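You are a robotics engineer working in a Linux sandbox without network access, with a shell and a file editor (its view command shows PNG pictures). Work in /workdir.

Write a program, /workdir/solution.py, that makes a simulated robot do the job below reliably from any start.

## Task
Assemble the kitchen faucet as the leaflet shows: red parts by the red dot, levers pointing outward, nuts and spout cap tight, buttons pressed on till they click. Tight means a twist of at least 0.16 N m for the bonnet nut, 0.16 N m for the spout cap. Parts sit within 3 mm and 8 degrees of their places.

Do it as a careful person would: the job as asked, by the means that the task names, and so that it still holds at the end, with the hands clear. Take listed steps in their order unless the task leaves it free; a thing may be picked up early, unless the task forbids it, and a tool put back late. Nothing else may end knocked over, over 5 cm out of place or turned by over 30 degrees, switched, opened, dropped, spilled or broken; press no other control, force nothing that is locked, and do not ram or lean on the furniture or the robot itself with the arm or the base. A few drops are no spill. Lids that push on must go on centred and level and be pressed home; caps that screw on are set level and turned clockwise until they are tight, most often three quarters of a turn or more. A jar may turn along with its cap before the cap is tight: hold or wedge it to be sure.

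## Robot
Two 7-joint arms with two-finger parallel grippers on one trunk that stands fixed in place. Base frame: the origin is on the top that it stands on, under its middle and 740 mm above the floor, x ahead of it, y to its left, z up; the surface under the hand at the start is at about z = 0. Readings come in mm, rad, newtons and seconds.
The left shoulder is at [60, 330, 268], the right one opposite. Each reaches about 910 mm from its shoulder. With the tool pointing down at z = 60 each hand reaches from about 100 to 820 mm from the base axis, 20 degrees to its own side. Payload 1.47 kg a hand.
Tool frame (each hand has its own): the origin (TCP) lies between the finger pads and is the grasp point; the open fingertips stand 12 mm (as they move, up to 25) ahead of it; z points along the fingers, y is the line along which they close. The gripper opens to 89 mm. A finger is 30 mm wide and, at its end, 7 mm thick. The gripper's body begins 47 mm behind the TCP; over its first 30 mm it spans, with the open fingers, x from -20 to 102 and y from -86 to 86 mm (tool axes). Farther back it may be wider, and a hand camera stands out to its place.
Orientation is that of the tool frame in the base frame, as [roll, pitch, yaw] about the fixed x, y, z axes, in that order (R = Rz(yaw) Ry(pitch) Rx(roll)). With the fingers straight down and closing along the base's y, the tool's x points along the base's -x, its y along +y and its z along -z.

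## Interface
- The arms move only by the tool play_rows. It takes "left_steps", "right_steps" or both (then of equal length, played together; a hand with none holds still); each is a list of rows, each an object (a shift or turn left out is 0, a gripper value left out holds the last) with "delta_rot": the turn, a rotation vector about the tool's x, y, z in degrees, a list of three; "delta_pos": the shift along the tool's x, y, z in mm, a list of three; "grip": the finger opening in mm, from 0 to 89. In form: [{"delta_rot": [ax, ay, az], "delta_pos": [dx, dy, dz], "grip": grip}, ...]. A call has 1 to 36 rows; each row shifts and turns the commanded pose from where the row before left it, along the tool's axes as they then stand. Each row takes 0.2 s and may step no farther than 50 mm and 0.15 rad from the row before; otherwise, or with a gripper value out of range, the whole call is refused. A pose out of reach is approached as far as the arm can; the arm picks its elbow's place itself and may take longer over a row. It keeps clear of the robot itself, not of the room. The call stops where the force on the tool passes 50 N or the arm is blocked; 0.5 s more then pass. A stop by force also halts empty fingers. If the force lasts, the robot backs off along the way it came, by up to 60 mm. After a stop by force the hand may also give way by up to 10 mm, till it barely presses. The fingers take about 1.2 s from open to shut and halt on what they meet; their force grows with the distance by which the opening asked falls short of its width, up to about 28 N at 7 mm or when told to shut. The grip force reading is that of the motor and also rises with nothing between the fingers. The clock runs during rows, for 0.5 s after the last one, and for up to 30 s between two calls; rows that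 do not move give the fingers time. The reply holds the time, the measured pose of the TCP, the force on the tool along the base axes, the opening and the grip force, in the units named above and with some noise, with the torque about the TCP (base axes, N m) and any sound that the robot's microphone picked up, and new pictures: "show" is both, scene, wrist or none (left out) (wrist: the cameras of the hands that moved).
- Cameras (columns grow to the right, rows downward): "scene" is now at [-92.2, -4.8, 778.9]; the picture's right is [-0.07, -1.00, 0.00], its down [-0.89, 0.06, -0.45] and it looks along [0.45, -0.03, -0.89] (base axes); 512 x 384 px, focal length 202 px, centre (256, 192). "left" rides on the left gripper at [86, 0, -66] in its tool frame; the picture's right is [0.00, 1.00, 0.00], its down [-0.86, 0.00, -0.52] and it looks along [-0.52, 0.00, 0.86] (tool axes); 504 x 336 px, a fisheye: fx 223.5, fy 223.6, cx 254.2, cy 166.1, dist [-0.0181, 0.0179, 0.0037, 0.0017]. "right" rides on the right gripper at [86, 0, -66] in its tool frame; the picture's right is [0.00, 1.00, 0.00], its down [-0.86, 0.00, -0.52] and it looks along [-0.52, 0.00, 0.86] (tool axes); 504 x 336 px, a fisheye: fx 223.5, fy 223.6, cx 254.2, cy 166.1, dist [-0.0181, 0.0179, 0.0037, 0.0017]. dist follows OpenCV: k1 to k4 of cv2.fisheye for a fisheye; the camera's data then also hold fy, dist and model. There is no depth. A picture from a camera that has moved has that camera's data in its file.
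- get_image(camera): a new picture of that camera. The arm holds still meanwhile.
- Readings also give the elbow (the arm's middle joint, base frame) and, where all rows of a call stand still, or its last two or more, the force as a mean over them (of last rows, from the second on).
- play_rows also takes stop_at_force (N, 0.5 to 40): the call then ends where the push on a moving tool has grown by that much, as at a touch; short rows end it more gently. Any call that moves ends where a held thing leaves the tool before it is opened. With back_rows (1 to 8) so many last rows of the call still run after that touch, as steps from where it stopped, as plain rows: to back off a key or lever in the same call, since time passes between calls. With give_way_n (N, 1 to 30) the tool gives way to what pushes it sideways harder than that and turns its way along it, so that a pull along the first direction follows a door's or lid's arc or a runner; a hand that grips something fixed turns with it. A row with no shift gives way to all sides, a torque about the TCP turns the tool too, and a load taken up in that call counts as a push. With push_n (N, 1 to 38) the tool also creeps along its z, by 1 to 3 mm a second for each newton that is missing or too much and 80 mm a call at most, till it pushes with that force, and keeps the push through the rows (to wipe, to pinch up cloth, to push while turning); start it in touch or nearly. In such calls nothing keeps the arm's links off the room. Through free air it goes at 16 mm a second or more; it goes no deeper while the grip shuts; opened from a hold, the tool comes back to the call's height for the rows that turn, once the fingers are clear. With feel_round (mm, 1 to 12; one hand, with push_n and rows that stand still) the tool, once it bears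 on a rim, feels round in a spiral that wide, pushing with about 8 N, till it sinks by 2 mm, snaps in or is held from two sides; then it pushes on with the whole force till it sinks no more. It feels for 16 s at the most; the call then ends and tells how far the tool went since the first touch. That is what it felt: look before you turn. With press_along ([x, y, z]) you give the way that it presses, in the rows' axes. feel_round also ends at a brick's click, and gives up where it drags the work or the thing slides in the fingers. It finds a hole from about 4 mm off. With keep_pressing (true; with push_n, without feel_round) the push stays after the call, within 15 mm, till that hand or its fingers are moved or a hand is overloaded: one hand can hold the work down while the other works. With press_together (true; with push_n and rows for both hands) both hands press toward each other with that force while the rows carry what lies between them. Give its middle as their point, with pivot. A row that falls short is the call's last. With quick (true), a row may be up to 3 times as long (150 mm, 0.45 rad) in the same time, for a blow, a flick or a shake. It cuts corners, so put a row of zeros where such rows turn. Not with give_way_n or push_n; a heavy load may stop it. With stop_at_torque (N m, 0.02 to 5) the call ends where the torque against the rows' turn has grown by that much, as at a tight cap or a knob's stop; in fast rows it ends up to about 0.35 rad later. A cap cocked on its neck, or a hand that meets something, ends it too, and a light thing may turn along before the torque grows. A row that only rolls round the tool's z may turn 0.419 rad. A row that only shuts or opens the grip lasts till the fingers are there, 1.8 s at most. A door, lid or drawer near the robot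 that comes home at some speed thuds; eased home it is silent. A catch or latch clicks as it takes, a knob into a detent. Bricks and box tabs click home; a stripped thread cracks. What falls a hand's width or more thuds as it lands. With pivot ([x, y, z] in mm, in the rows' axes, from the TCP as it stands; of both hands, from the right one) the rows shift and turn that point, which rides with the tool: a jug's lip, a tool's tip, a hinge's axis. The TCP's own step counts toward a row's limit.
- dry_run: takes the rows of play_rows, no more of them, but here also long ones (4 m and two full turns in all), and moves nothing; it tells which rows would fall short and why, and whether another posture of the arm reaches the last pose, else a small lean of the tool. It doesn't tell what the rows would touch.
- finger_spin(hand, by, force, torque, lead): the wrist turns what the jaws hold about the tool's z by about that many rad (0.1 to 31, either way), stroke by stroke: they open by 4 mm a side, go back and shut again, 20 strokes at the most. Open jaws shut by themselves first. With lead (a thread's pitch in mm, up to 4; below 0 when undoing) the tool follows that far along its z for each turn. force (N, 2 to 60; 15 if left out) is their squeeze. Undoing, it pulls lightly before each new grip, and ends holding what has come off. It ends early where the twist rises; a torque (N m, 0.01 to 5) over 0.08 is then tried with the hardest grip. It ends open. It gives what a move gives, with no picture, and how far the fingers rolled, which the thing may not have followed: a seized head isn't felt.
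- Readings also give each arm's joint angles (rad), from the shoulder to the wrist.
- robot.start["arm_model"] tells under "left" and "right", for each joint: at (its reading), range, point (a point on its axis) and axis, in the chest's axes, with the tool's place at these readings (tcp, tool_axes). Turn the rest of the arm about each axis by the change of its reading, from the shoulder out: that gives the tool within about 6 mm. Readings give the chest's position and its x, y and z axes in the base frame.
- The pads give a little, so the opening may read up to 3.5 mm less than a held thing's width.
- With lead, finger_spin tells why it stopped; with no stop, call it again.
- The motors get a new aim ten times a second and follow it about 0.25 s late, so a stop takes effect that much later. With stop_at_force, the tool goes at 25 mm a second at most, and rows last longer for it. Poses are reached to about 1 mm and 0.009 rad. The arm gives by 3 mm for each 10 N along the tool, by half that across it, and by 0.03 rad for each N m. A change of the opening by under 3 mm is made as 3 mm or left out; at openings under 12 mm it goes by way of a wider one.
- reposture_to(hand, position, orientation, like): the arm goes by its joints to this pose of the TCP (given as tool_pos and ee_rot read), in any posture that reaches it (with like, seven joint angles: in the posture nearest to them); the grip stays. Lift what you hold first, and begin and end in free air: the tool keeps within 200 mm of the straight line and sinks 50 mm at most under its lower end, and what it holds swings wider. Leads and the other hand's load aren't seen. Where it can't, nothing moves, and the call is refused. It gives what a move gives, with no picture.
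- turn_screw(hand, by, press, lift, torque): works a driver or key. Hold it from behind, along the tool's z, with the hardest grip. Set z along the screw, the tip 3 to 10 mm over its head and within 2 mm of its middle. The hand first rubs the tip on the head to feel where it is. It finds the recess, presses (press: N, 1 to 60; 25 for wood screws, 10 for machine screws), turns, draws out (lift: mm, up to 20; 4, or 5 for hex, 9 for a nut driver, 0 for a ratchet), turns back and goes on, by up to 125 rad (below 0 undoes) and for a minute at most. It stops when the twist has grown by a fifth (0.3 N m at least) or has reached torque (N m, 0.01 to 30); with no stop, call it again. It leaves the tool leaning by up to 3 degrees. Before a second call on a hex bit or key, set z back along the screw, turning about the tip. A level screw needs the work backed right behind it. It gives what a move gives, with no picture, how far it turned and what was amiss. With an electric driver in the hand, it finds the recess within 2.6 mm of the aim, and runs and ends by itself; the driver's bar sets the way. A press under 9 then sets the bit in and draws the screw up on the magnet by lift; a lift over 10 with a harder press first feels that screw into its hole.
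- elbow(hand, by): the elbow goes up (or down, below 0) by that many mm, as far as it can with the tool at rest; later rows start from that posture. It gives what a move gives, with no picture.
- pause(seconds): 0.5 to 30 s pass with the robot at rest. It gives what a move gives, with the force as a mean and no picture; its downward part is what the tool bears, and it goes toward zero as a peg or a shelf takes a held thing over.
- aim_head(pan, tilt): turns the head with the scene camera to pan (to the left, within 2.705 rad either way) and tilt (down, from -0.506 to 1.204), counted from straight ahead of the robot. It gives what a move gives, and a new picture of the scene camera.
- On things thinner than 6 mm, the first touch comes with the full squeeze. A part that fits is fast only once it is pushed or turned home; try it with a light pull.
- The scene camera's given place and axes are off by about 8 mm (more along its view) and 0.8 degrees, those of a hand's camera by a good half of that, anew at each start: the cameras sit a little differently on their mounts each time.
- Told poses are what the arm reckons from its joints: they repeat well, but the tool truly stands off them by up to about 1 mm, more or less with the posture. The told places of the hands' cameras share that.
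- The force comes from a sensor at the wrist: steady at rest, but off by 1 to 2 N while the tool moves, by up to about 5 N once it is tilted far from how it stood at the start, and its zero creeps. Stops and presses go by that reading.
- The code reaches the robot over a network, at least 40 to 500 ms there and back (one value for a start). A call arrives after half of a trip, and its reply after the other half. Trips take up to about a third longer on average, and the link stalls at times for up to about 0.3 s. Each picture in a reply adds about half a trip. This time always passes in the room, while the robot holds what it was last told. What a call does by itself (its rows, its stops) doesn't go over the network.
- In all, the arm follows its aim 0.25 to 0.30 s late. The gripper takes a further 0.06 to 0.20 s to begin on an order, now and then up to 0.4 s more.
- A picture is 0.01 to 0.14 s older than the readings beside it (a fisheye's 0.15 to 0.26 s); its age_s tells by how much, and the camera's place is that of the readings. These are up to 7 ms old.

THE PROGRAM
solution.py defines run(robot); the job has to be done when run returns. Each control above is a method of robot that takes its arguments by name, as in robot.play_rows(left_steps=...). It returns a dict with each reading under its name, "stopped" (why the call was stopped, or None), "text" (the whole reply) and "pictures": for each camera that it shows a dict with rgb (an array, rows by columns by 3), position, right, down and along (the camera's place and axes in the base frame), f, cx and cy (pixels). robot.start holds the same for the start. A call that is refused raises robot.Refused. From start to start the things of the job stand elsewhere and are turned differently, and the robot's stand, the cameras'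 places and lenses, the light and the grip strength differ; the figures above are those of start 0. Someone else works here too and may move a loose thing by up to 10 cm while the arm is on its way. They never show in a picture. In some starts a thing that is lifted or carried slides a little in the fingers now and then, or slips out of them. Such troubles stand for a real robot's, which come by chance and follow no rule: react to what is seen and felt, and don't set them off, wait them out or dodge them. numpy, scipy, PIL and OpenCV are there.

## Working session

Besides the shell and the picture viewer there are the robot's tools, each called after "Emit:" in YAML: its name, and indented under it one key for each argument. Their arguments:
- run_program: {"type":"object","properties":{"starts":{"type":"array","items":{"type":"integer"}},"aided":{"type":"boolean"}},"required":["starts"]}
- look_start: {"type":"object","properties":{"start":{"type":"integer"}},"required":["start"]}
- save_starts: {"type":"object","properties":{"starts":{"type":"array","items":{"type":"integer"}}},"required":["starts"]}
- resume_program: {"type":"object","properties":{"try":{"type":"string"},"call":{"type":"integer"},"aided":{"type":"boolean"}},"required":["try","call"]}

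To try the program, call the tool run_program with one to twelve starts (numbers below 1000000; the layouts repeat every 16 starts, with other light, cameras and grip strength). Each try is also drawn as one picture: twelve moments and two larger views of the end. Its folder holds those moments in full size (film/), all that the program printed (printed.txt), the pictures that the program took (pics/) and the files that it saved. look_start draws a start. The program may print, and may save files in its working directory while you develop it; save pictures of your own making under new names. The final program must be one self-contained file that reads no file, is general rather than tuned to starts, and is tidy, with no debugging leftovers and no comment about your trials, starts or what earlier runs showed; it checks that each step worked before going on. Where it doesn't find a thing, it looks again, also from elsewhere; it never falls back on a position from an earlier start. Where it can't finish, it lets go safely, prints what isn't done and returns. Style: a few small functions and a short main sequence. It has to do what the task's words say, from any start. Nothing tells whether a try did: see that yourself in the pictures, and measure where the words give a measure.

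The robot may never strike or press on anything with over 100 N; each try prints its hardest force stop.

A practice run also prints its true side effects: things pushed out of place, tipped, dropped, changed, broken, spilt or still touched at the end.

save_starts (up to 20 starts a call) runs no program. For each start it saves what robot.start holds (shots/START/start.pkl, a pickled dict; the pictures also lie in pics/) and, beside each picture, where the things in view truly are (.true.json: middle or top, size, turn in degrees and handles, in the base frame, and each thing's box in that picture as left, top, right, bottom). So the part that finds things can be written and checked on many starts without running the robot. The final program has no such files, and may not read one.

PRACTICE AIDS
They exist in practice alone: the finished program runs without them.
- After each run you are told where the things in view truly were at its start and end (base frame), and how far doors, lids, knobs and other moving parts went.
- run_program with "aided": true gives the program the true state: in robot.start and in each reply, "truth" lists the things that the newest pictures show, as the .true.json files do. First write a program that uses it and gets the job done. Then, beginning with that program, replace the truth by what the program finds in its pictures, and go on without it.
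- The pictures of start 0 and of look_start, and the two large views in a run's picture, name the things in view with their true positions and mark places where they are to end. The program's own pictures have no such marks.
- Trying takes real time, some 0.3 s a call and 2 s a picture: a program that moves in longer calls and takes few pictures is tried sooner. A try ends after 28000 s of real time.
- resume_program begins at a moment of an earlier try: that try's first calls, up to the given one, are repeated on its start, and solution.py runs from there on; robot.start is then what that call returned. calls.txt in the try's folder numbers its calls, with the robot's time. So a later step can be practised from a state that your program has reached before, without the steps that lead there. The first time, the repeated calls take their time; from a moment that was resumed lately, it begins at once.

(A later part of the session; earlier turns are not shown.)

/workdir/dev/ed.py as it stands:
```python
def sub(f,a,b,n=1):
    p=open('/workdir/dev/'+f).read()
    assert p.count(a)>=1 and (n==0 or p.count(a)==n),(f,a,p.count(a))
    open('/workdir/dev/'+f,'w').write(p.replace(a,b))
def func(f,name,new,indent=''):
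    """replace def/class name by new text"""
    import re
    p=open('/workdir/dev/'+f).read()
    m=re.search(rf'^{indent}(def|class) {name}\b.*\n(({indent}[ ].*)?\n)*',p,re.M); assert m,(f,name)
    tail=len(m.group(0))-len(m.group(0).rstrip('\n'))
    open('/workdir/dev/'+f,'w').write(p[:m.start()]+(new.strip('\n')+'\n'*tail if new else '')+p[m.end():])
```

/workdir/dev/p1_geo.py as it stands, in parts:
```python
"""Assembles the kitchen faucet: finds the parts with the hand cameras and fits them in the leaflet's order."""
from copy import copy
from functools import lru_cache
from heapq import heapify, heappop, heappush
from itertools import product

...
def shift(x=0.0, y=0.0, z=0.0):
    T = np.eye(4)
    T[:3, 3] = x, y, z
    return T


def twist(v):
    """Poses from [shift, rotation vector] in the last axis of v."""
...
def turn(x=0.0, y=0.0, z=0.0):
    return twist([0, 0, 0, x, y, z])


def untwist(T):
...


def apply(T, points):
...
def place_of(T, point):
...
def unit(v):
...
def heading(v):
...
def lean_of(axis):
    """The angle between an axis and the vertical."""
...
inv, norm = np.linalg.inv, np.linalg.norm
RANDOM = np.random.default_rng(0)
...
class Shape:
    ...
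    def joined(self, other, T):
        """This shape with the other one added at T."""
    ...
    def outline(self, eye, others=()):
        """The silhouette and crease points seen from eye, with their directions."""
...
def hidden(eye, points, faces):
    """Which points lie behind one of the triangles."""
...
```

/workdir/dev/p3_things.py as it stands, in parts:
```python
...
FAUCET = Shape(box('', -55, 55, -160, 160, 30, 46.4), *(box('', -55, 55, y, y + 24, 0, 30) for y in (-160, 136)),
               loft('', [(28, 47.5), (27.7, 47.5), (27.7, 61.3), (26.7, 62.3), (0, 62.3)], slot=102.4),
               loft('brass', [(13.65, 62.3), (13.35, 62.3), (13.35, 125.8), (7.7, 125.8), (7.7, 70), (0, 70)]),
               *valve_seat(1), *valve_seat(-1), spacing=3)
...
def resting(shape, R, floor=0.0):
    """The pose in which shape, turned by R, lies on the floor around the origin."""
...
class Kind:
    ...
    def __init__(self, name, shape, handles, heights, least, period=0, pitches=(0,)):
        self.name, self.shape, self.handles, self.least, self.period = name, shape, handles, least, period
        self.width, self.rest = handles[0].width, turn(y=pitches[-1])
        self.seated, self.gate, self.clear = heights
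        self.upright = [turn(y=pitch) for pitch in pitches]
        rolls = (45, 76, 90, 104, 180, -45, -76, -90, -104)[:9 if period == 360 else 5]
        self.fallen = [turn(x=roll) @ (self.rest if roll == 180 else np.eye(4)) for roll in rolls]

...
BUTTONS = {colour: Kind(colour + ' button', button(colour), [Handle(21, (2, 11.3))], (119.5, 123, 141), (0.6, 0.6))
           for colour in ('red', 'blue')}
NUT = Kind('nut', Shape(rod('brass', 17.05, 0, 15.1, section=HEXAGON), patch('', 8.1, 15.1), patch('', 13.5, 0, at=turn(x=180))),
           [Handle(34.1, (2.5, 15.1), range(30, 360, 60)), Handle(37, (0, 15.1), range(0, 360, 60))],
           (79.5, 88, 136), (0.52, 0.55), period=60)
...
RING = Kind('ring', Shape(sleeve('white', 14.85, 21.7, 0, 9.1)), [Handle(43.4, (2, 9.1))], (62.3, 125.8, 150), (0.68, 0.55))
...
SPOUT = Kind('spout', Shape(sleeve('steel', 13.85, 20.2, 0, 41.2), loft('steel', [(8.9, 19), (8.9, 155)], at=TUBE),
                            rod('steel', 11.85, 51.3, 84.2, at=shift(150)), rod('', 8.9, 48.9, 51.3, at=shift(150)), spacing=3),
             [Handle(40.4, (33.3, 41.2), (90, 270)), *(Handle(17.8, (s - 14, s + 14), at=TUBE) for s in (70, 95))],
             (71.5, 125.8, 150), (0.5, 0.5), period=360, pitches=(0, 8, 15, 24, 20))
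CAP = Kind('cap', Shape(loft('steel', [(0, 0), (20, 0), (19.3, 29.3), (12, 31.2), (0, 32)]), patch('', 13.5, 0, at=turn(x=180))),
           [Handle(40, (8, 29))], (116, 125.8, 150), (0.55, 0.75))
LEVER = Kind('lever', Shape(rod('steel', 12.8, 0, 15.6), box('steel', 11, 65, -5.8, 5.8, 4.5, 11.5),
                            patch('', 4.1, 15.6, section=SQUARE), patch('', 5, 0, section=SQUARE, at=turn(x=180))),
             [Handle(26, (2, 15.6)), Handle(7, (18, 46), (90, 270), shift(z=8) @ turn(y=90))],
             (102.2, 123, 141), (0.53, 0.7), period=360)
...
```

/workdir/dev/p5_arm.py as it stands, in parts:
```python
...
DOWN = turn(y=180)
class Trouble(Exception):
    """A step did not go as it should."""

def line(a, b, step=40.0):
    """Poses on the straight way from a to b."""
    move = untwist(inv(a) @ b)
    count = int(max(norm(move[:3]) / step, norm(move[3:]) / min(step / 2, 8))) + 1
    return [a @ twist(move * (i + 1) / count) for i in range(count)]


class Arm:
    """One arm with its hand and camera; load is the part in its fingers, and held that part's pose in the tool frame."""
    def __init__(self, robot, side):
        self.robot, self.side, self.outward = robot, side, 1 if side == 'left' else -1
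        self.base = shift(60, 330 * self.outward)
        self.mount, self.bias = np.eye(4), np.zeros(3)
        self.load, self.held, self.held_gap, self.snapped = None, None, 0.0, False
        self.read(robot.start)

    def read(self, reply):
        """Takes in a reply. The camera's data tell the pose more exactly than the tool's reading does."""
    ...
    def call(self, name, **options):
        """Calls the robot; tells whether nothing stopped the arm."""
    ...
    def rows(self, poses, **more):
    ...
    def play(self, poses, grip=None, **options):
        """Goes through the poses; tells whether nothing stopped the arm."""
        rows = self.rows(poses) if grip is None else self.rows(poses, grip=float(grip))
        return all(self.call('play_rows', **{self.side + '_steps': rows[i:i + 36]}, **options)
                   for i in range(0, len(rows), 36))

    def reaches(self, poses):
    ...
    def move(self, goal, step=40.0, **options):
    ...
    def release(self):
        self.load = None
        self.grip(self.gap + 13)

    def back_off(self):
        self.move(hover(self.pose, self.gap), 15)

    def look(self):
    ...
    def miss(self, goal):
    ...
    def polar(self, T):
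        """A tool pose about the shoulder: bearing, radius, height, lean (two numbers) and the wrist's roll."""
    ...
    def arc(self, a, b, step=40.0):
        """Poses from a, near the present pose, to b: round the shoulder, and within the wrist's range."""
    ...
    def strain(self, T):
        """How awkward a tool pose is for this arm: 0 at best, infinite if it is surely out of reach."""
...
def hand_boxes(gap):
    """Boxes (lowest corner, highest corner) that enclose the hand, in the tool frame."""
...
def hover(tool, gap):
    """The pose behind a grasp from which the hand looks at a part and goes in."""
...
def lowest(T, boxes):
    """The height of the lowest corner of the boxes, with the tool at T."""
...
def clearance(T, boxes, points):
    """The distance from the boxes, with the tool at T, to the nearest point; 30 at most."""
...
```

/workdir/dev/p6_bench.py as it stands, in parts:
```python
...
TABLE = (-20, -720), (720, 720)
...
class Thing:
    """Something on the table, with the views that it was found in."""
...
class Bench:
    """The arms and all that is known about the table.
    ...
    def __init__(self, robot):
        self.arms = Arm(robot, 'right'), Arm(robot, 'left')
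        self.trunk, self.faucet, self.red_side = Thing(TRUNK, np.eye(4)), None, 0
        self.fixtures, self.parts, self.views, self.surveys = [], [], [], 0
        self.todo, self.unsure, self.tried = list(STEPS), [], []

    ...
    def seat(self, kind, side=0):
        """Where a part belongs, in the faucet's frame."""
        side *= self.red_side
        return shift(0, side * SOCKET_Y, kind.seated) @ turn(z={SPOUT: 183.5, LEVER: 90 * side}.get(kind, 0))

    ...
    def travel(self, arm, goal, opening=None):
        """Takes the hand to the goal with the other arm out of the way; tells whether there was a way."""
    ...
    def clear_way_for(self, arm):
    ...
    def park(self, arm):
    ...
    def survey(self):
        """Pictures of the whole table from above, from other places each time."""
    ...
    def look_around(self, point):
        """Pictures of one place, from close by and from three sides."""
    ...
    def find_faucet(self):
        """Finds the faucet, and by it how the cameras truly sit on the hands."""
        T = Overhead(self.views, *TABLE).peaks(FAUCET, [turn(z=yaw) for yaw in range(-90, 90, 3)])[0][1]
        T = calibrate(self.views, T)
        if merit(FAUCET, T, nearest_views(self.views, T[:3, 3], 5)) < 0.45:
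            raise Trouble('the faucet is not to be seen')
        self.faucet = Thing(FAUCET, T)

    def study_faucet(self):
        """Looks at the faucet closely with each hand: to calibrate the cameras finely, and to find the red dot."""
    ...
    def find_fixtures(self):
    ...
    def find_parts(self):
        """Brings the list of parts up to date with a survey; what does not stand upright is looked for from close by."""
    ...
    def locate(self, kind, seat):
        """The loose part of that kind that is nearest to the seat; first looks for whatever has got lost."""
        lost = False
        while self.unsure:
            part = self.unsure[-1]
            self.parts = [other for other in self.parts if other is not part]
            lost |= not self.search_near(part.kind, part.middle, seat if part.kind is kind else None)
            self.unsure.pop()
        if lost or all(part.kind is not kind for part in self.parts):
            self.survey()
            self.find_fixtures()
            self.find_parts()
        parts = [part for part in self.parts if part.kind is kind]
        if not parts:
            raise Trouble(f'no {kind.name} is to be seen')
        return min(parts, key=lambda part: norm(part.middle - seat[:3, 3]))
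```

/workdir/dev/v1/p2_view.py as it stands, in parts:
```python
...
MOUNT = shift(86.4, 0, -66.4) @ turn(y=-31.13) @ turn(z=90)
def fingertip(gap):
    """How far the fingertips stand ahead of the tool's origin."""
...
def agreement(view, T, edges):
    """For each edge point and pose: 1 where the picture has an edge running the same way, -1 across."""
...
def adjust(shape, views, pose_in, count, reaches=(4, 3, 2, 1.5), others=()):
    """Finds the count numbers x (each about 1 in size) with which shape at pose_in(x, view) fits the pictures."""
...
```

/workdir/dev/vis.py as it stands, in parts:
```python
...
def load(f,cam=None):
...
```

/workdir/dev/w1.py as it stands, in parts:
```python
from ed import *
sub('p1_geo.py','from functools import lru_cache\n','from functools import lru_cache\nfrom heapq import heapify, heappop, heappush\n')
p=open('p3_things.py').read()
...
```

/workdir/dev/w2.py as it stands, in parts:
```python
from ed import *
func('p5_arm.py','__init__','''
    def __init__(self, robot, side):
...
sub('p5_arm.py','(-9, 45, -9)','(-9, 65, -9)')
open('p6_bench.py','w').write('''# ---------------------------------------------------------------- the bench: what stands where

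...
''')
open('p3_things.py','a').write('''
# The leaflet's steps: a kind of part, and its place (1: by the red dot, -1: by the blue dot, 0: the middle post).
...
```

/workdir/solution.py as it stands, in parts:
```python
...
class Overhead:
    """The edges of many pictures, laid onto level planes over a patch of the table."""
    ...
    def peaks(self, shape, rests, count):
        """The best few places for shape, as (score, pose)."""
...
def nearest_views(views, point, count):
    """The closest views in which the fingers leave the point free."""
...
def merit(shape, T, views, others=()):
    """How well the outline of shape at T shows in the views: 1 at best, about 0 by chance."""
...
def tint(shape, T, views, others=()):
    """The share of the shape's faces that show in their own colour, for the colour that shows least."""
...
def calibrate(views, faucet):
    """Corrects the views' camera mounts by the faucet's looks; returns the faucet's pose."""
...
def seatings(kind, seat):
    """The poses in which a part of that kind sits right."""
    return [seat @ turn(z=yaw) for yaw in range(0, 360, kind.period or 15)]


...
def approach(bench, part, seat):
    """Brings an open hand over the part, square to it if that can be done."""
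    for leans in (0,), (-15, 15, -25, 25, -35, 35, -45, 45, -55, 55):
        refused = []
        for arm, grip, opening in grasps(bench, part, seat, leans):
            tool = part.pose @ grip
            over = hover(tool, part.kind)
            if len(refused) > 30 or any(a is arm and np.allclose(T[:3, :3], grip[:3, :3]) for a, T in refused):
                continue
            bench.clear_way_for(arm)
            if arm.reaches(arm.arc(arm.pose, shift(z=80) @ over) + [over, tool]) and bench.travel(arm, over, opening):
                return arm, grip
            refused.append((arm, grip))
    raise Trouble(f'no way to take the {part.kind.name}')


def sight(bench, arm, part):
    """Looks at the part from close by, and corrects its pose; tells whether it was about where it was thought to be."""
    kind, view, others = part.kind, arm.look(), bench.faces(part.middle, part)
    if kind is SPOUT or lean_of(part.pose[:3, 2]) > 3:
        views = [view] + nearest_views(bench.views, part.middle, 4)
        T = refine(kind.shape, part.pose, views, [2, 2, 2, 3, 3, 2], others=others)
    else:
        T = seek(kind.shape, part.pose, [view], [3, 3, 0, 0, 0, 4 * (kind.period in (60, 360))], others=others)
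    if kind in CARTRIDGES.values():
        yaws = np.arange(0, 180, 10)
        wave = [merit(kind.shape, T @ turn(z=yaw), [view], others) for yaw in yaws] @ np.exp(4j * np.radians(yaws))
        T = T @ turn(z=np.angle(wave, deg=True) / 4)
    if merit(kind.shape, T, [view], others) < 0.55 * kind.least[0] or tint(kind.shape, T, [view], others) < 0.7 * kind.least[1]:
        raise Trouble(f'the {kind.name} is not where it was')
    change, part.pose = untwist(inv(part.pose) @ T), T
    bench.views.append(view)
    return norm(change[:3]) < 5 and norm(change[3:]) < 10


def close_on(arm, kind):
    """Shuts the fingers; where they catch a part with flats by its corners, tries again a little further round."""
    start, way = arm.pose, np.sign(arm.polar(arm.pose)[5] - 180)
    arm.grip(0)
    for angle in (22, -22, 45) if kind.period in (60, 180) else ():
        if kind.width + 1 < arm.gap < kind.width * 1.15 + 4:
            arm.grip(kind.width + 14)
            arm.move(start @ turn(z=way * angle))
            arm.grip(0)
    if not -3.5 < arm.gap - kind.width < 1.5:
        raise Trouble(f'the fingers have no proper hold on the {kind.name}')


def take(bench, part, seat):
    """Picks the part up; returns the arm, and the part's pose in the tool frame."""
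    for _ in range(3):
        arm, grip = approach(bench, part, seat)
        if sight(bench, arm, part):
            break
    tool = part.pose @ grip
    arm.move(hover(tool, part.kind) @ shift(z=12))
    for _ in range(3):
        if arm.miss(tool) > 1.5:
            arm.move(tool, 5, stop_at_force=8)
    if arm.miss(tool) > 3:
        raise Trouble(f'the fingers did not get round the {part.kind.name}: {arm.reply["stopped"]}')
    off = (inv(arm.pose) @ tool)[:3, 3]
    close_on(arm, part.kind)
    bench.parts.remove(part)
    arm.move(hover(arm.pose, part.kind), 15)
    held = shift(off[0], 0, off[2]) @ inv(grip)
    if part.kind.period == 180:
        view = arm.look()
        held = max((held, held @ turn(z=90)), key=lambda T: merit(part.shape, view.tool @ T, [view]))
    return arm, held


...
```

```bash
cd /workdir/dev; python3 --version; cat > p7_take.py <<'E'
# ---------------------------------------------------------------- taking a part

Grasp = namedtuple('Grasp', 'arm handle square grip opening')  # grip: the tool's pose in the part's frame


def seatings(kind, seat):
    """The poses in which a part of that kind sits right."""
    return [seat @ turn(z=yaw) for yaw in range(0, 360, kind.period or 15)]


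def repeats(earlier, arm, tool):
    """How many of the earlier tool poses, each with its arm, are much like this one."""
    return sum(a is arm and norm(T[:2, 3] - tool[:2, 3]) < 40 and norm(untwist(inv(T) @ tool)[3:]) < 17 for a, T in earlier)


def effort(bench, part, seat, grasp):
    """What it costs to come at the part from that side, and to go on to the seat or to stand it up."""
    arm, kind, tool = grasp.arm, part.kind, part.pose @ grasp.grip
    cost = arm.strain(tool) + 10 * repeats(bench.tried, arm, tool)
    if grasp.square:
        return cost + min(20, *(arm.strain(T @ grasp.grip) for T in seatings(kind, seat)[::1 if kind.period else 3]))
    return cost + 25 + kind.handles.index(grasp.handle) + lean_of(-(kind.rest @ grasp.grip)[:3, 2]) / 5


def grips(kind, grasp):
    """The grasp's grip, shifted so that the pads get hold of the handle in various ways; each with a cost."""
    (low, high), width = grasp.handle.band, grasp.handle.width
    x, _, z = apply(inv(grasp.grip) @ grasp.handle.at, np.linspace([0, 0, low], [0, 0, high], 10)).T
    for aside, depth in product(range(-18, 19, 3), z.max() + np.array([0] if grasp.square else range(-6, 9, 2))):
        contact = (high - low) * np.clip(np.minimum(14.5 - abs(x + aside), depth + 2 - z) / 4, 0, 1).mean()
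        grip = grasp.grip @ shift(-aside, 0, depth - fingertip(width))
        if contact >= 3:
            drop = np.clip(1.5 - lowest(kind.rest @ grip, hand_boxes(width)), 0, 10)
            yield abs(aside) / (2 if grasp.square else 6) + max(0, 7 - contact) + drop, grip


def room_for(part, grip, width, points):
    """The room that the fingers have on their way in, and the best opening for it."""
    tool, found = part.pose @ grip, [(0, 0)]
    for opening in width + 18, width + 9:
        boxes = hand_boxes(opening)
        boxes[:, 0, 2] -= 60
        if lowest(tool, boxes) > 1 and clearance(grip, boxes, part.shape.points) > 0.2:
            room = min(clearance(T, boxes, points) for T in (tool, shift(z=20) @ tool))
            found.append((min(room, (opening - width) / 2), opening))
    return max(found)


def worked_out(bench, part, grasp):
    """The best grip of that direction for which there is room, as (cost, grasp); None if there is none."""
    width, points, found = grasp.handle.width, bench.points(part), []
    points = points[norm(points - part.middle, axis=1) < 400]
    possible = ((cost, grip) for cost, grip in sorted(grips(part.kind, grasp), key=lambda f: f[0])
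                if lowest(part.pose @ grip, hand_boxes(width)) > 1
                and clearance(grip, hand_boxes(width + 4), part.shape.points) > 0.2)
    for cost, grip in islice(possible, 11):
        room, opening = room_for(part, grip, width, points)
        if room > 1.5:
            found.append((cost + 1.5 * max(0, 7 - room), grasp._replace(grip=grip, opening=opening)))
    if found:
        cost, grasp = min(found, key=lambda f: f[0])
        eye = (hover(part.pose @ grasp.grip, width) @ MOUNT)[:3, 3]
        faces = np.concatenate([part.faces[:0], *bench.faces(part.middle, part)])
        return cost + 8 * hidden(eye, part.points[::20], faces).mean(), grasp
    return None


def grasps(bench, part, seat):
    """The ways to take the part, the best first. A square one holds it as it can be fitted."""
    queue = []
    for handle in part.kind.handles:
        for yaw, lean, arm in product(handle.yaws, range(-180, 180, 10), bench.arms):
            grip = handle.at @ shift(z=np.mean(handle.band)) @ turn(z=yaw) @ turn(y=lean) @ DOWN
            if (part.pose @ grip)[2, 2] < -0.45:
                grasp = Grasp(arm, handle, lean == 0 and handle is part.kind.handles[0], grip, None)
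                heappush(queue, (effort(bench, part, seat, grasp), len(queue), grasp))
    while queue and queue[0][0] < np.inf:
        cost, index, grasp = heappop(queue)
        if grasp.opening:
            yield grasp
        elif found := worked_out(bench, part, grasp):
            heappush(queue, (cost + found[0], index, found[1]))


def approach(bench, part, seat):
    """Brings an open hand over the part; returns the grasp that it is set for."""
    refused = []
    for grasp in grasps(bench, part, seat):
        arm, tool = grasp.arm, part.pose @ grasp.grip
        over = hover(tool, grasp.handle.width)
        if len(refused) == 40:
            break
        if not repeats(refused, arm, tool):
            bench.clear_way_for(arm)
            if arm.reaches(arm.arc(arm.pose, shift(z=80) @ over) + [over, tool]) and bench.travel(arm, over, grasp.opening):
                bench.tried.append((arm, tool))
                return grasp
            refused.append((arm, tool))
    raise Trouble(f'no way to take the {part.kind.name}')


def sight(bench, arm, part):
    """Looks at the part from close by, and corrects its pose; tells whether it was about where it was thought to be."""
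    kind, T, view, others = part.kind, part.pose, arm.look(), bench.faces(part.middle, part)
    tilted = kind is SPOUT or lean_of(T[:3, 2]) > 10
    if tilted:
        T = refine(kind.shape, T, [view] + part.views, [2, 2, 2, 3, 3, 2], others=others)
    T = seek(kind.shape, T, [view], [3, 3, 0, 0, 0, 2 if tilted else 4 * (kind.period in (60, 360))], others=others)
    if kind.period == 180 and not tilted:
        yaws = np.arange(0, 180, 10)
        wave = [merit(kind.shape, T @ turn(z=yaw), [view], others) for yaw in yaws] @ np.exp(4j * np.radians(yaws))
        T = T @ turn(z=np.angle(wave, deg=True) / 4)
    if merit(kind.shape, T, [view], others) < 0.55 * kind.least[0] or tint(kind.shape, T, [view], others) < 0.7 * kind.least[1]:
        raise Trouble(f'the {kind.name} is not where it was')
    change, part.pose = untwist(inv(part.pose) @ T), T
    return norm(change[:3]) < 5 and norm(change[3:]) < 10


def close_on(arm, kind, width, square=True):
    """Shuts the fingers; where they catch a part with flats by its corners, tries again a little further round."""
    start, way = arm.pose, np.sign(arm.polar(arm.pose)[5] - 180)
    arm.grip(0)
    for angle in (22, -22, 45) if square and kind.period in (60, 180) else ():
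        if width + 1 < arm.gap < width * 1.15 + 4:
            arm.grip(width + 14)
            arm.move(start @ turn(z=way * angle))
            arm.grip(0)
    if abs(arm.gap - width + 1) > (2.8 if square else 5):
        raise Trouble(f'the fingers have no proper hold on the {kind.name}')


def take(bench, part, seat):
    """Shuts a hand on the part; returns the grasp."""
    bench.unsure.append(part)
    for _ in range(3):
        grasp = approach(bench, part, seat)
        if sight(bench, grasp.arm, part):
            break
        bench.tried.pop()
    arm, tool = grasp.arm, part.pose @ grasp.grip
    arm.move(hover(tool, grasp.handle.width) @ shift(z=12))
    for _ in range(3):
        if arm.miss(tool) > 1.5:
            arm.move(tool, 5, stop_at_force=8)
    if arm.miss(tool) > 3:
        raise Trouble(f'the fingers did not get round the {part.kind.name}')
    off = (inv(arm.pose) @ tool)[:3, 3]
    close_on(arm, part.kind, grasp.handle.width, grasp.square)
    bench.parts.remove(part)
    arm.load, arm.held, arm.held_gap = part, shift(off[0], 0, off[2]) @ inv(grasp.grip), arm.gap
    return grasp


def check_hold(arm, view):
    """Corrects the held part's pose in the tool frame by a picture; it may have slid."""
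    shape, T, yaw = arm.load.shape, view.tool @ arm.held, 1.5 * (arm.load.kind is LEVER)
    pinch = view.tool @ shift(z=fingertip(arm.gap) - 5)
    steady = refine(shape, T, [view], [0.8, 0.2, 0.2, 0, 0.5, yaw], pinch, reaches=(2.5, 2, 1.5))
    slid = seek(shape, T, [view], [5, 0, 5, 0, 6, yaw], pinch)
    arm.held = inv(view.tool) @ (slid if merit(shape, slid, [view]) > merit(shape, steady, [view]) + 0.07 else steady)


def lift(arm):
    """Raises the part that the hand has shut on, and sees how it is held."""
    up = shift(z=20) @ arm.pose
    arm.play(line(arm.pose, up, 15) + line(up, up @ shift(z=-25), 15))
    view, shape = arm.look(), arm.load.shape
    if arm.load.kind.period == 180:
        arm.held = max((arm.held, arm.held @ turn(z=90)), key=lambda T: merit(shape, view.tool @ T, [view]))
    check_hold(arm, view)


def set_down_poses(arm):
    """Tool poses that stand the held part on the table at the origin, or come near to that; each with a cost."""
    upright = arm.load.kind.rest @ inv(arm.held)
    hinge = unit(np.cross(upright[:3, 2], [0, 0, -1]))
    for tilt in np.arange(0, lean_of(-upright[:3, 2]) + 1, 8):
        tool = resting(arm.load.shape, turn(*hinge * tilt) @ arm.load.kind.rest) @ inv(arm.held)
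        drop = max(0, 1.5 - min(lowest(tool, hand_boxes(gap)) for gap in (arm.gap, arm.gap + 14)))
        if drop < 12 and lean_of(-tool[:3, 2]) < 62:
            yield tilt / 2 + drop, shift(z=drop) @ tool


def free_spots(bench, arm):
    """Tool poses that set the held part down within easy reach and clear of the finished faucet, the best first."""
    faucet, points, found = bench.faucet.pose, bench.points(), []
    around = cKDTree(np.concatenate([points, apply(faucet @ bench.seat(SPOUT), SPOUT.shape.points)])[:, :2])
    for cost, tool in islice(set_down_poses(arm), 3):
        for radius, bearing, yaw in product((280, 350, 420, 490), range(-60, 61, 10), range(0, 360, 30)):
            T = arm.base @ turn(z=bearing) @ shift(radius) @ turn(z=yaw) @ tool
            part = apply(T @ arm.held, arm.load.shape.points[::30])[:, :2]
            room, away = around.query(part)[0].min(), abs(part - faucet[:2, 3]).max(0)
            if room > 40 and all(away < (260, 520)):
                found.append((cost + arm.strain(T) + max(0, 90 - room) / 4 + norm(away) / 100 + arm.miss(T) / 150, T))
    boxes = arm.boxes(arm.gap + 14)
    return (T for cost, T in sorted(found, key=lambda f: f[0]) if cost < np.inf and clearance(T, boxes, points) > 25)


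def put_down(bench, arm):
    """Lowers the held part onto a free spot, or else where the hand is."""
    any(bench.travel(arm, shift(z=40) @ T) for T in islice(free_spots(bench, arm), 30))
    hand = min(lowest(arm.pose, hand_boxes(gap)) for gap in (arm.gap, arm.gap + 14))
    arm.move(shift(z=-min(arm.load.points[:, 2].min() + 2, hand - 1.5)) @ arm.pose, 3, stop_at_force=5)


def let_go(bench):
    """Empties the hands, and draws them back from a part that they were at."""
    for arm in bench.arms:
        if arm.load:
            put_down(bench, arm)
        if arm.load or bench.unsure and arm.pose[2, 3] < 200:
            arm.release()
            arm.move(hover(arm.pose, arm.gap), 15)


def obstacle(bench, part, seat):
    """A loose part that has to be moved first, because it hems the part in or the spout would stand over it."""
    def best(thing):
        return next(grasps(bench, thing, seat), None)

    others = sorted((p for p in bench.parts if p is not part), key=lambda p: norm(p.middle - part.middle))
    if not best(part):
        others = [p for p in others if norm(p.middle - part.middle) < 150]
    elif part.kind is SPOUT:
        pose, part.pose = part.pose, seat
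        others = [p for p in others if norm(p.middle - part.middle) < 250 and not getattr(best(p), 'square', False)]
        part.pose = pose
    else:
        return None
    return next(filter(best, others), None)
E
cat > p8_fit.py <<'E'
# ---------------------------------------------------------------- fitting a part

TWISTS = 0.25, 0.25, 0.21, 0.18
PITCH, THREAD = 1.6, 4.3
ATTEMPTS = 12


def sits(part, seat):
    off = inv(seat) @ part.pose
    return (norm(off[:2, 3]) < 3 and -THREAD - 3 < off[2, 3] < 2.5 and lean_of(off[:3, 2]) < 10
            and (part.kind.period != 360 or abs(heading(off[:, 0])) < 10))


def faucet_in(bench, views, others=()):
    """The faucet's pose as these very views show it."""
    return refine(bench.faucet.shape, bench.faucet.pose, views, [1.5, 1.5, 0.7, 0, 0, 0.2], others=others)


def aim(bench, arm, seat):
    """Lines the held part up over its seat by sight; returns the tool's pose at the seat."""
    kind = arm.load.kind
    for _ in range(4):
        view = arm.look()
        check_hold(arm, view)
        goal = faucet_in(bench, [view], [arm.load.faces]) @ seat @ inv(arm.held)
        over = shift(z=kind.clear - kind.seated) @ goal
        error = untwist(inv(arm.pose) @ over)
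        if norm(error[:2]) < 0.6 and norm(error[3:]) < 1:
            break
        arm.move(over)
    return goal


def lower(arm, goal):
    """Lets the part down onto its seat, feeling for the way in where it catches; tells whether it got there."""
    kind = arm.load.kind
    short = 4.5 * (kind is RING)
    gate, end = shift(z=kind.gate - kind.seated + 4) @ goal, shift(z=short or -2.5) @ goal
    if arm.move(gate, 5, stop_at_force=6):
        arm.move(end, 2.5, stop_at_force=6)
    for _ in range(2):
        if arm.pose[2, 3] - goal[2, 3] > short + 2.2:
            arm.play([arm.pose] * 3, push_n=8, feel_round=4)
    return arm.pose[2, 3] - goal[2, 3] <= short + 2.2


def insert(bench, arm, seat):
    """Carries the held part to the faucet and sets it in its seat."""
    kind, points = arm.load.kind, bench.points(bench.faucet)

    def tool(T):
        return bench.faucet.pose @ T @ inv(arm.held)

    def cost(T):
        return arm.strain(tool(T)) + abs(arm.polar(tool(T))[5] - 290) / 5 * (kind in (NUT, CAP))

    for seat in sorted(seatings(kind, seat), key=cost):
        if (cost(seat) < np.inf and clearance(tool(seat), hand_boxes(kind.width + 14), points) > 8
                and bench.travel(arm, shift(z=kind.clear - kind.seated) @ tool(seat))):
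            break
    else:
        raise Trouble(f'no way to bring the {kind.name} to its seat')
    for _ in range(3):
        goal = aim(bench, arm, seat)
        if lower(arm, goal):
            return
        arm.move(shift(z=kind.clear - kind.seated + goal[2, 3] - arm.pose[2, 3]) @ arm.pose, 10)
    raise Trouble(f'the {kind.name} does not go in')


def plumb(arm, axis, height):
    """The tool pointing straight down along a vertical axis, and turned about it as it is now."""
    return shift(*axis[:2], height) @ turn(z=heading(-arm.pose[:3, 0])) @ DOWN


def roll(arm, angle, lead=0.0, **options):
    """Turns the hand about its own axis, clockwise from above, following a thread of that lead."""
    count = int(abs(angle) / 23.5) + 1
    step = shift(z=lead * angle / 360 / count) @ turn(z=angle / count)
    return arm.play([arm.pose @ np.linalg.matrix_power(step, i + 1) for i in range(count)], **options)


def press(arm, top, opening, force):
    """Presses on a part's top with the fingertips; returns how far above that point they came to rest."""
    touch = plumb(arm, top, top[2] + fingertip(opening))
    arm.move(shift(z=9) @ touch)
    arm.grip(opening)
    arm.move(shift(z=-3 - 0.35 * force) @ touch, 1, stop_at_force=force)
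    height = arm.pose[2, 3] - touch[2, 3]
    arm.move(shift(z=9) @ touch)
    return height


def screw(arm, kind, top):
    """Runs the nut or cap down its thread in long strokes, tightens it, and feels that it has come right down."""
    def regrip(angle):
        arm.release()
        roll(arm, angle)
        arm.move(plumb(arm, top, arm.pose[2, 3]))
        close_on(arm, kind, kind.width)

    if norm(arm.pose[:2, 3] - top[:2]) > 2 or lean_of(-arm.pose[:3, 2]) > 2:
        regrip(0)
    left = 990
    while left > 0:
        stroke = min(left, arm.polar(arm.pose)[5] - 45)
        left = left - stroke if roll(arm, stroke, PITCH, stop_at_torque=0.1) else 0
        regrip(-60 * ((315 - arm.polar(arm.pose)[5]) // 60))
    for torque in TWISTS:
        arm.call('finger_spin', hand=arm.side, by=4.0, force=60, torque=torque, lead=PITCH)
        if 'rose to the torque' in (arm.reply['stopped'] or ''):
            break
    else:
        raise Trouble(f'the {kind.name} does not get tight')
    if abs(press(arm, top, 20 * (kind is NUT), 4)) > 2.5:
        raise Trouble(f'the {kind.name} has not come down its thread')


def click(arm, kind, top):
    """Lets the button go and presses it home."""
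    arm.release()
    for force in 30, 40, 40:
        press(arm, top, 0, force)
        if arm.snapped:
            return
    raise Trouble(f'the {kind.name} does not click')


def inspect(bench, arm, kind, seat):
    """Lets go, rises, and makes sure by sight that the part is in its seat; returns its pose on the faucet."""
    arm.release()
    arm.move(shift(z=max(30, kind.clear + 30 - arm.pose[2, 3])) @ arm.pose, 15)
    arm.grip(70)
    views, droop = [arm.look()], 4 * (kind.period == 360)
    for again in False, True:
        if again:
            bench.look_around(place_of(bench.faucet.pose, seat[:3, 3]))
            views += bench.views
        faucet = faucet_in(bench, views)
        others, spread = [apply(faucet, bench.faucet.shape.faces)], [0.4, 0.4, 0.7, 0, droop / 2, {60: 15, 360: 3}.get(kind.period, 0)]
        T = seek(kind.shape, faucet @ seat @ turn(y=droop), views, spread, faucet @ seat, others)
        if merit(kind.shape, T, views, others) > 0.3:
            return inv(faucet) @ T
    raise Trouble(f'the {kind.name} is not in its seat')


def centre_spout(bench, arm):
    """Swivels the spout straight, by closing the fingers loosely on its nose where that belongs."""
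    nose = bench.faucet.pose @ bench.seat(SPOUT) @ shift(150, 0, 90)
    for tool in sorted((nose @ turn(z=yaw) @ DOWN for yaw in (0, 180)), key=arm.strain):
        if bench.travel(arm, shift(z=40) @ tool, opening=80):
            if arm.move(tool, 5, stop_at_force=8):
                arm.play([arm.pose] * 14 , grip=25)
                arm.grip(60)
            arm.move(shift(z=40) @ tool)
            return


def fit(bench):
    """One try at the next step; tells whether it is done. A part that cannot be fitted as it is held stays in the hand."""
    kind, seat = bench.todo[0][0], bench.seat(*bench.todo[0])
    place = bench.faucet.pose @ seat
    part = bench.locate(kind, place)
    grasp = take(bench, obstacle(bench, part, place) or part, place)
    arm, ready = grasp.arm, grasp.square and grasp.arm.load is part
    if not (ready and sits(part, place)):
        lift(arm)
        if not ready or lean_of(-arm.held[:3, 2]) > 10:
            return False
        insert(bench, arm, seat)
    seat = shift(z=-THREAD if kind in (NUT, CAP) else -(kind in BUTTONS.values())) @ seat
    top = np.r_[part.pose[:2, 3], seat[2, 3] + kind.shape.points[:, 2].max()]
    if kind in (NUT, CAP):
        screw(arm, kind, top)
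    if kind in BUTTONS.values():
        click(arm, kind, top)
    pose = inspect(bench, arm, kind, seat)
    if kind is CAP:
        centre_spout(bench, arm)
    bench.faucet.shape = bench.faucet.shape.joined(kind.shape, pose)
    bench.unsure.remove(part)
    return True


# ---------------------------------------------------------------- the job


def explore(bench):
    bench.survey()
    bench.find_faucet()
    bench.find_fixtures()
    bench.study_faucet()
    bench.find_parts()
    return True


def withdraw(bench):
    for arm in bench.arms:
        bench.park(arm)
    return True


def persist(bench, action):
    """Tries an action, with empty hands each time, until it works out; tells whether it did."""
    bench.tried = []
    for arm in bench.arms:
        arm.snapped = False
    for _ in range(ATTEMPTS):
        try:
            let_go(bench)
            if action(bench):
                return True
        except Hopeless as trouble:
            print(trouble)
            break
        except (Trouble, bench.robot.Refused) as trouble:
            print(trouble)
    return False


def assemble(bench):
    while bench.todo and persist(bench, fit):
        print('fitted:', bench.todo.pop(0)[0].name)


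def run(robot):
    bench = Bench(robot)
    if persist(bench, explore):
        assemble(bench)
    persist(bench, withdraw)
    if bench.todo:
        print('not done:', ', '.join(kind.name for kind, _ in bench.todo))
E
cat > w3.py <<'E'
from ed import *
sub('p1_geo.py','from copy import copy\n','from collections import namedtuple\nfrom copy import copy\n')
sub('p1_geo.py','heapify, ','')
sub('p1_geo.py','import product','import islice, product')
sub('p3_things.py','self.width, self.rest = handles[0].width, turn(y=pitches[-1])','self.width, self.rest = handles[0].width, resting(shape, turn(y=pitches[-1]))')
sub('p3_things.py','(self.rest if roll == 180 else np.eye(4))','turn(y=pitches[-1] * (roll == 180))')
func('p2_view.py','refine','''
def refine(shape, T, views, spread, frame=None, **options):
    """The pose near T that fits best; spread says how far it may shift along and turn about the frame's axes."""
    frame = shift(*place_of(T, shape.middle)) if frame is None else frame
    free = np.diag(spread)[np.flatnonzero(spread)]

    def pose_in(x, view=None):
        return frame @ twist(x @ free) @ inv(frame) @ T

    return pose_in(adjust(shape, views, pose_in, len(free), **options))
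''')
func('p2_view.py','seek','''
def seek(shape, T, views, spread, frame=None, others=()):
    """Like refine, but first tries many poses up to twice the spread away."""
    frame = shift(*place_of(T, shape.middle)) if frame is None else frame
    steps = RANDOM.uniform(-2, 2, (3000, 6)) * (np.array(spread) > 0)
    poses = frame @ twist(steps * spread) @ inv(frame) @ T
    marks = np.concatenate([agreement(view, poses, view.outline(shape, T, others)) for view in views], 1)
    best = poses[np.argmax(marks.sum(1) / (marks.shape[1] + 1) - 0.005 * (steps ** 2).sum(1))]
    return refine(shape, best, views, np.minimum(spread, 2), frame, others=others, reaches=(3, 2, 1.5))
''')
sub('p5_arm.py','''def line(''','''class Hopeless(Trouble):
    """A trouble that trying again will not mend."""


def line(''')
sub('p5_arm.py','''        self.load = None
        self.grip(self.gap + 13)

    def back_off(self):
        self.move(hover(self.pose, self.gap), 15)
''','''        self.load = None
        if self.shut:
            self.grip(self.gap + 14.5)
''')
sub('p5_arm.py','self.load, self.held, self.held_gap, self.snapped = None, None, 0.0, False','self.load, self.held, self.held_gap, self.shut, self.snapped = None, None, 0.0, False, False')
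sub('p5_arm.py','''        rows = self.rows(poses) if grip is None else self.rows(poses, grip=float(grip))
''','''        rows = self.rows(poses) if grip is None else self.rows(poses, grip=float(grip))
        self.shut = self.shut if grip is None else grip == 0
''')
sub('p6_bench.py',"self.arms = Arm(robot, 'right'), Arm(robot, 'left')","self.robot, self.arms = robot, (Arm(robot, 'right'), Arm(robot, 'left'))")
sub('p6_bench.py','''        if lost or all(part.kind is not kind for part in self.parts):
            self.survey()
            self.find_fixtures()
            self.find_parts()
        parts = [part for part in self.parts if part.kind is kind]
        if not parts:
            raise Trouble(f'no {kind.name} is to be seen')
''','''        for attempt in range(3):
            if lost and not attempt or all(part.kind is not kind for part in self.parts):
                self.survey()
                self.find_fixtures()
                self.find_parts()
        parts = [part for part in self.parts if part.kind is kind]
        if not parts:
            raise Hopeless(f'no {kind.name} is to be seen')
''')
sub('p6_bench.py','{SPOUT: 183.5,','{SPOUT: 180,')
sub('p6_bench.py','''        T = Overhead(self.views, *TABLE).peaks(FAUCET, [turn(z=yaw) for yaw in range(-90, 90, 3)])[0][1]
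        T = calibrate(self.views, T)
        if merit(FAUCET, T, nearest_views(self.views, T[:3, 3], 5)) < 0.45:
            raise Trouble('the faucet is not to be seen')
        self.faucet = Thing(FAUCET, T)
''','''        for _, T in Overhead(self.views, *TABLE).peaks(FAUCET, [turn(z=yaw) for yaw in range(-90, 90, 3)], 1):
            T = calibrate(self.views, T)
            if merit(FAUCET, T, nearest_views(self.views, T[:3, 3], 5)) > 0.45:
                self.faucet = Thing(FAUCET, T)
                return
        raise Trouble('the faucet is not to be seen')
''')
E
python3 w3.py
cat > mk.sh <<'E'
#!/bin/bash
cd /workdir
python3 - "$1" <<'P'
import glob,sys
s='\n\n\n'.join(open(f).read().strip('\n') for f in sorted(glob.glob('dev/p[1-8]_*.py')))+'\n'
open('solution.py','w').write(s if sys.argv[1]=='final' else s+open('dev/suffix.py').read())
P
python3 -c "exec(open('solution.py').read())" && wc solution.py
E
./mk.sh final
```

```text
Python 3.13.15
 1396  8535 66180 solution.py
```

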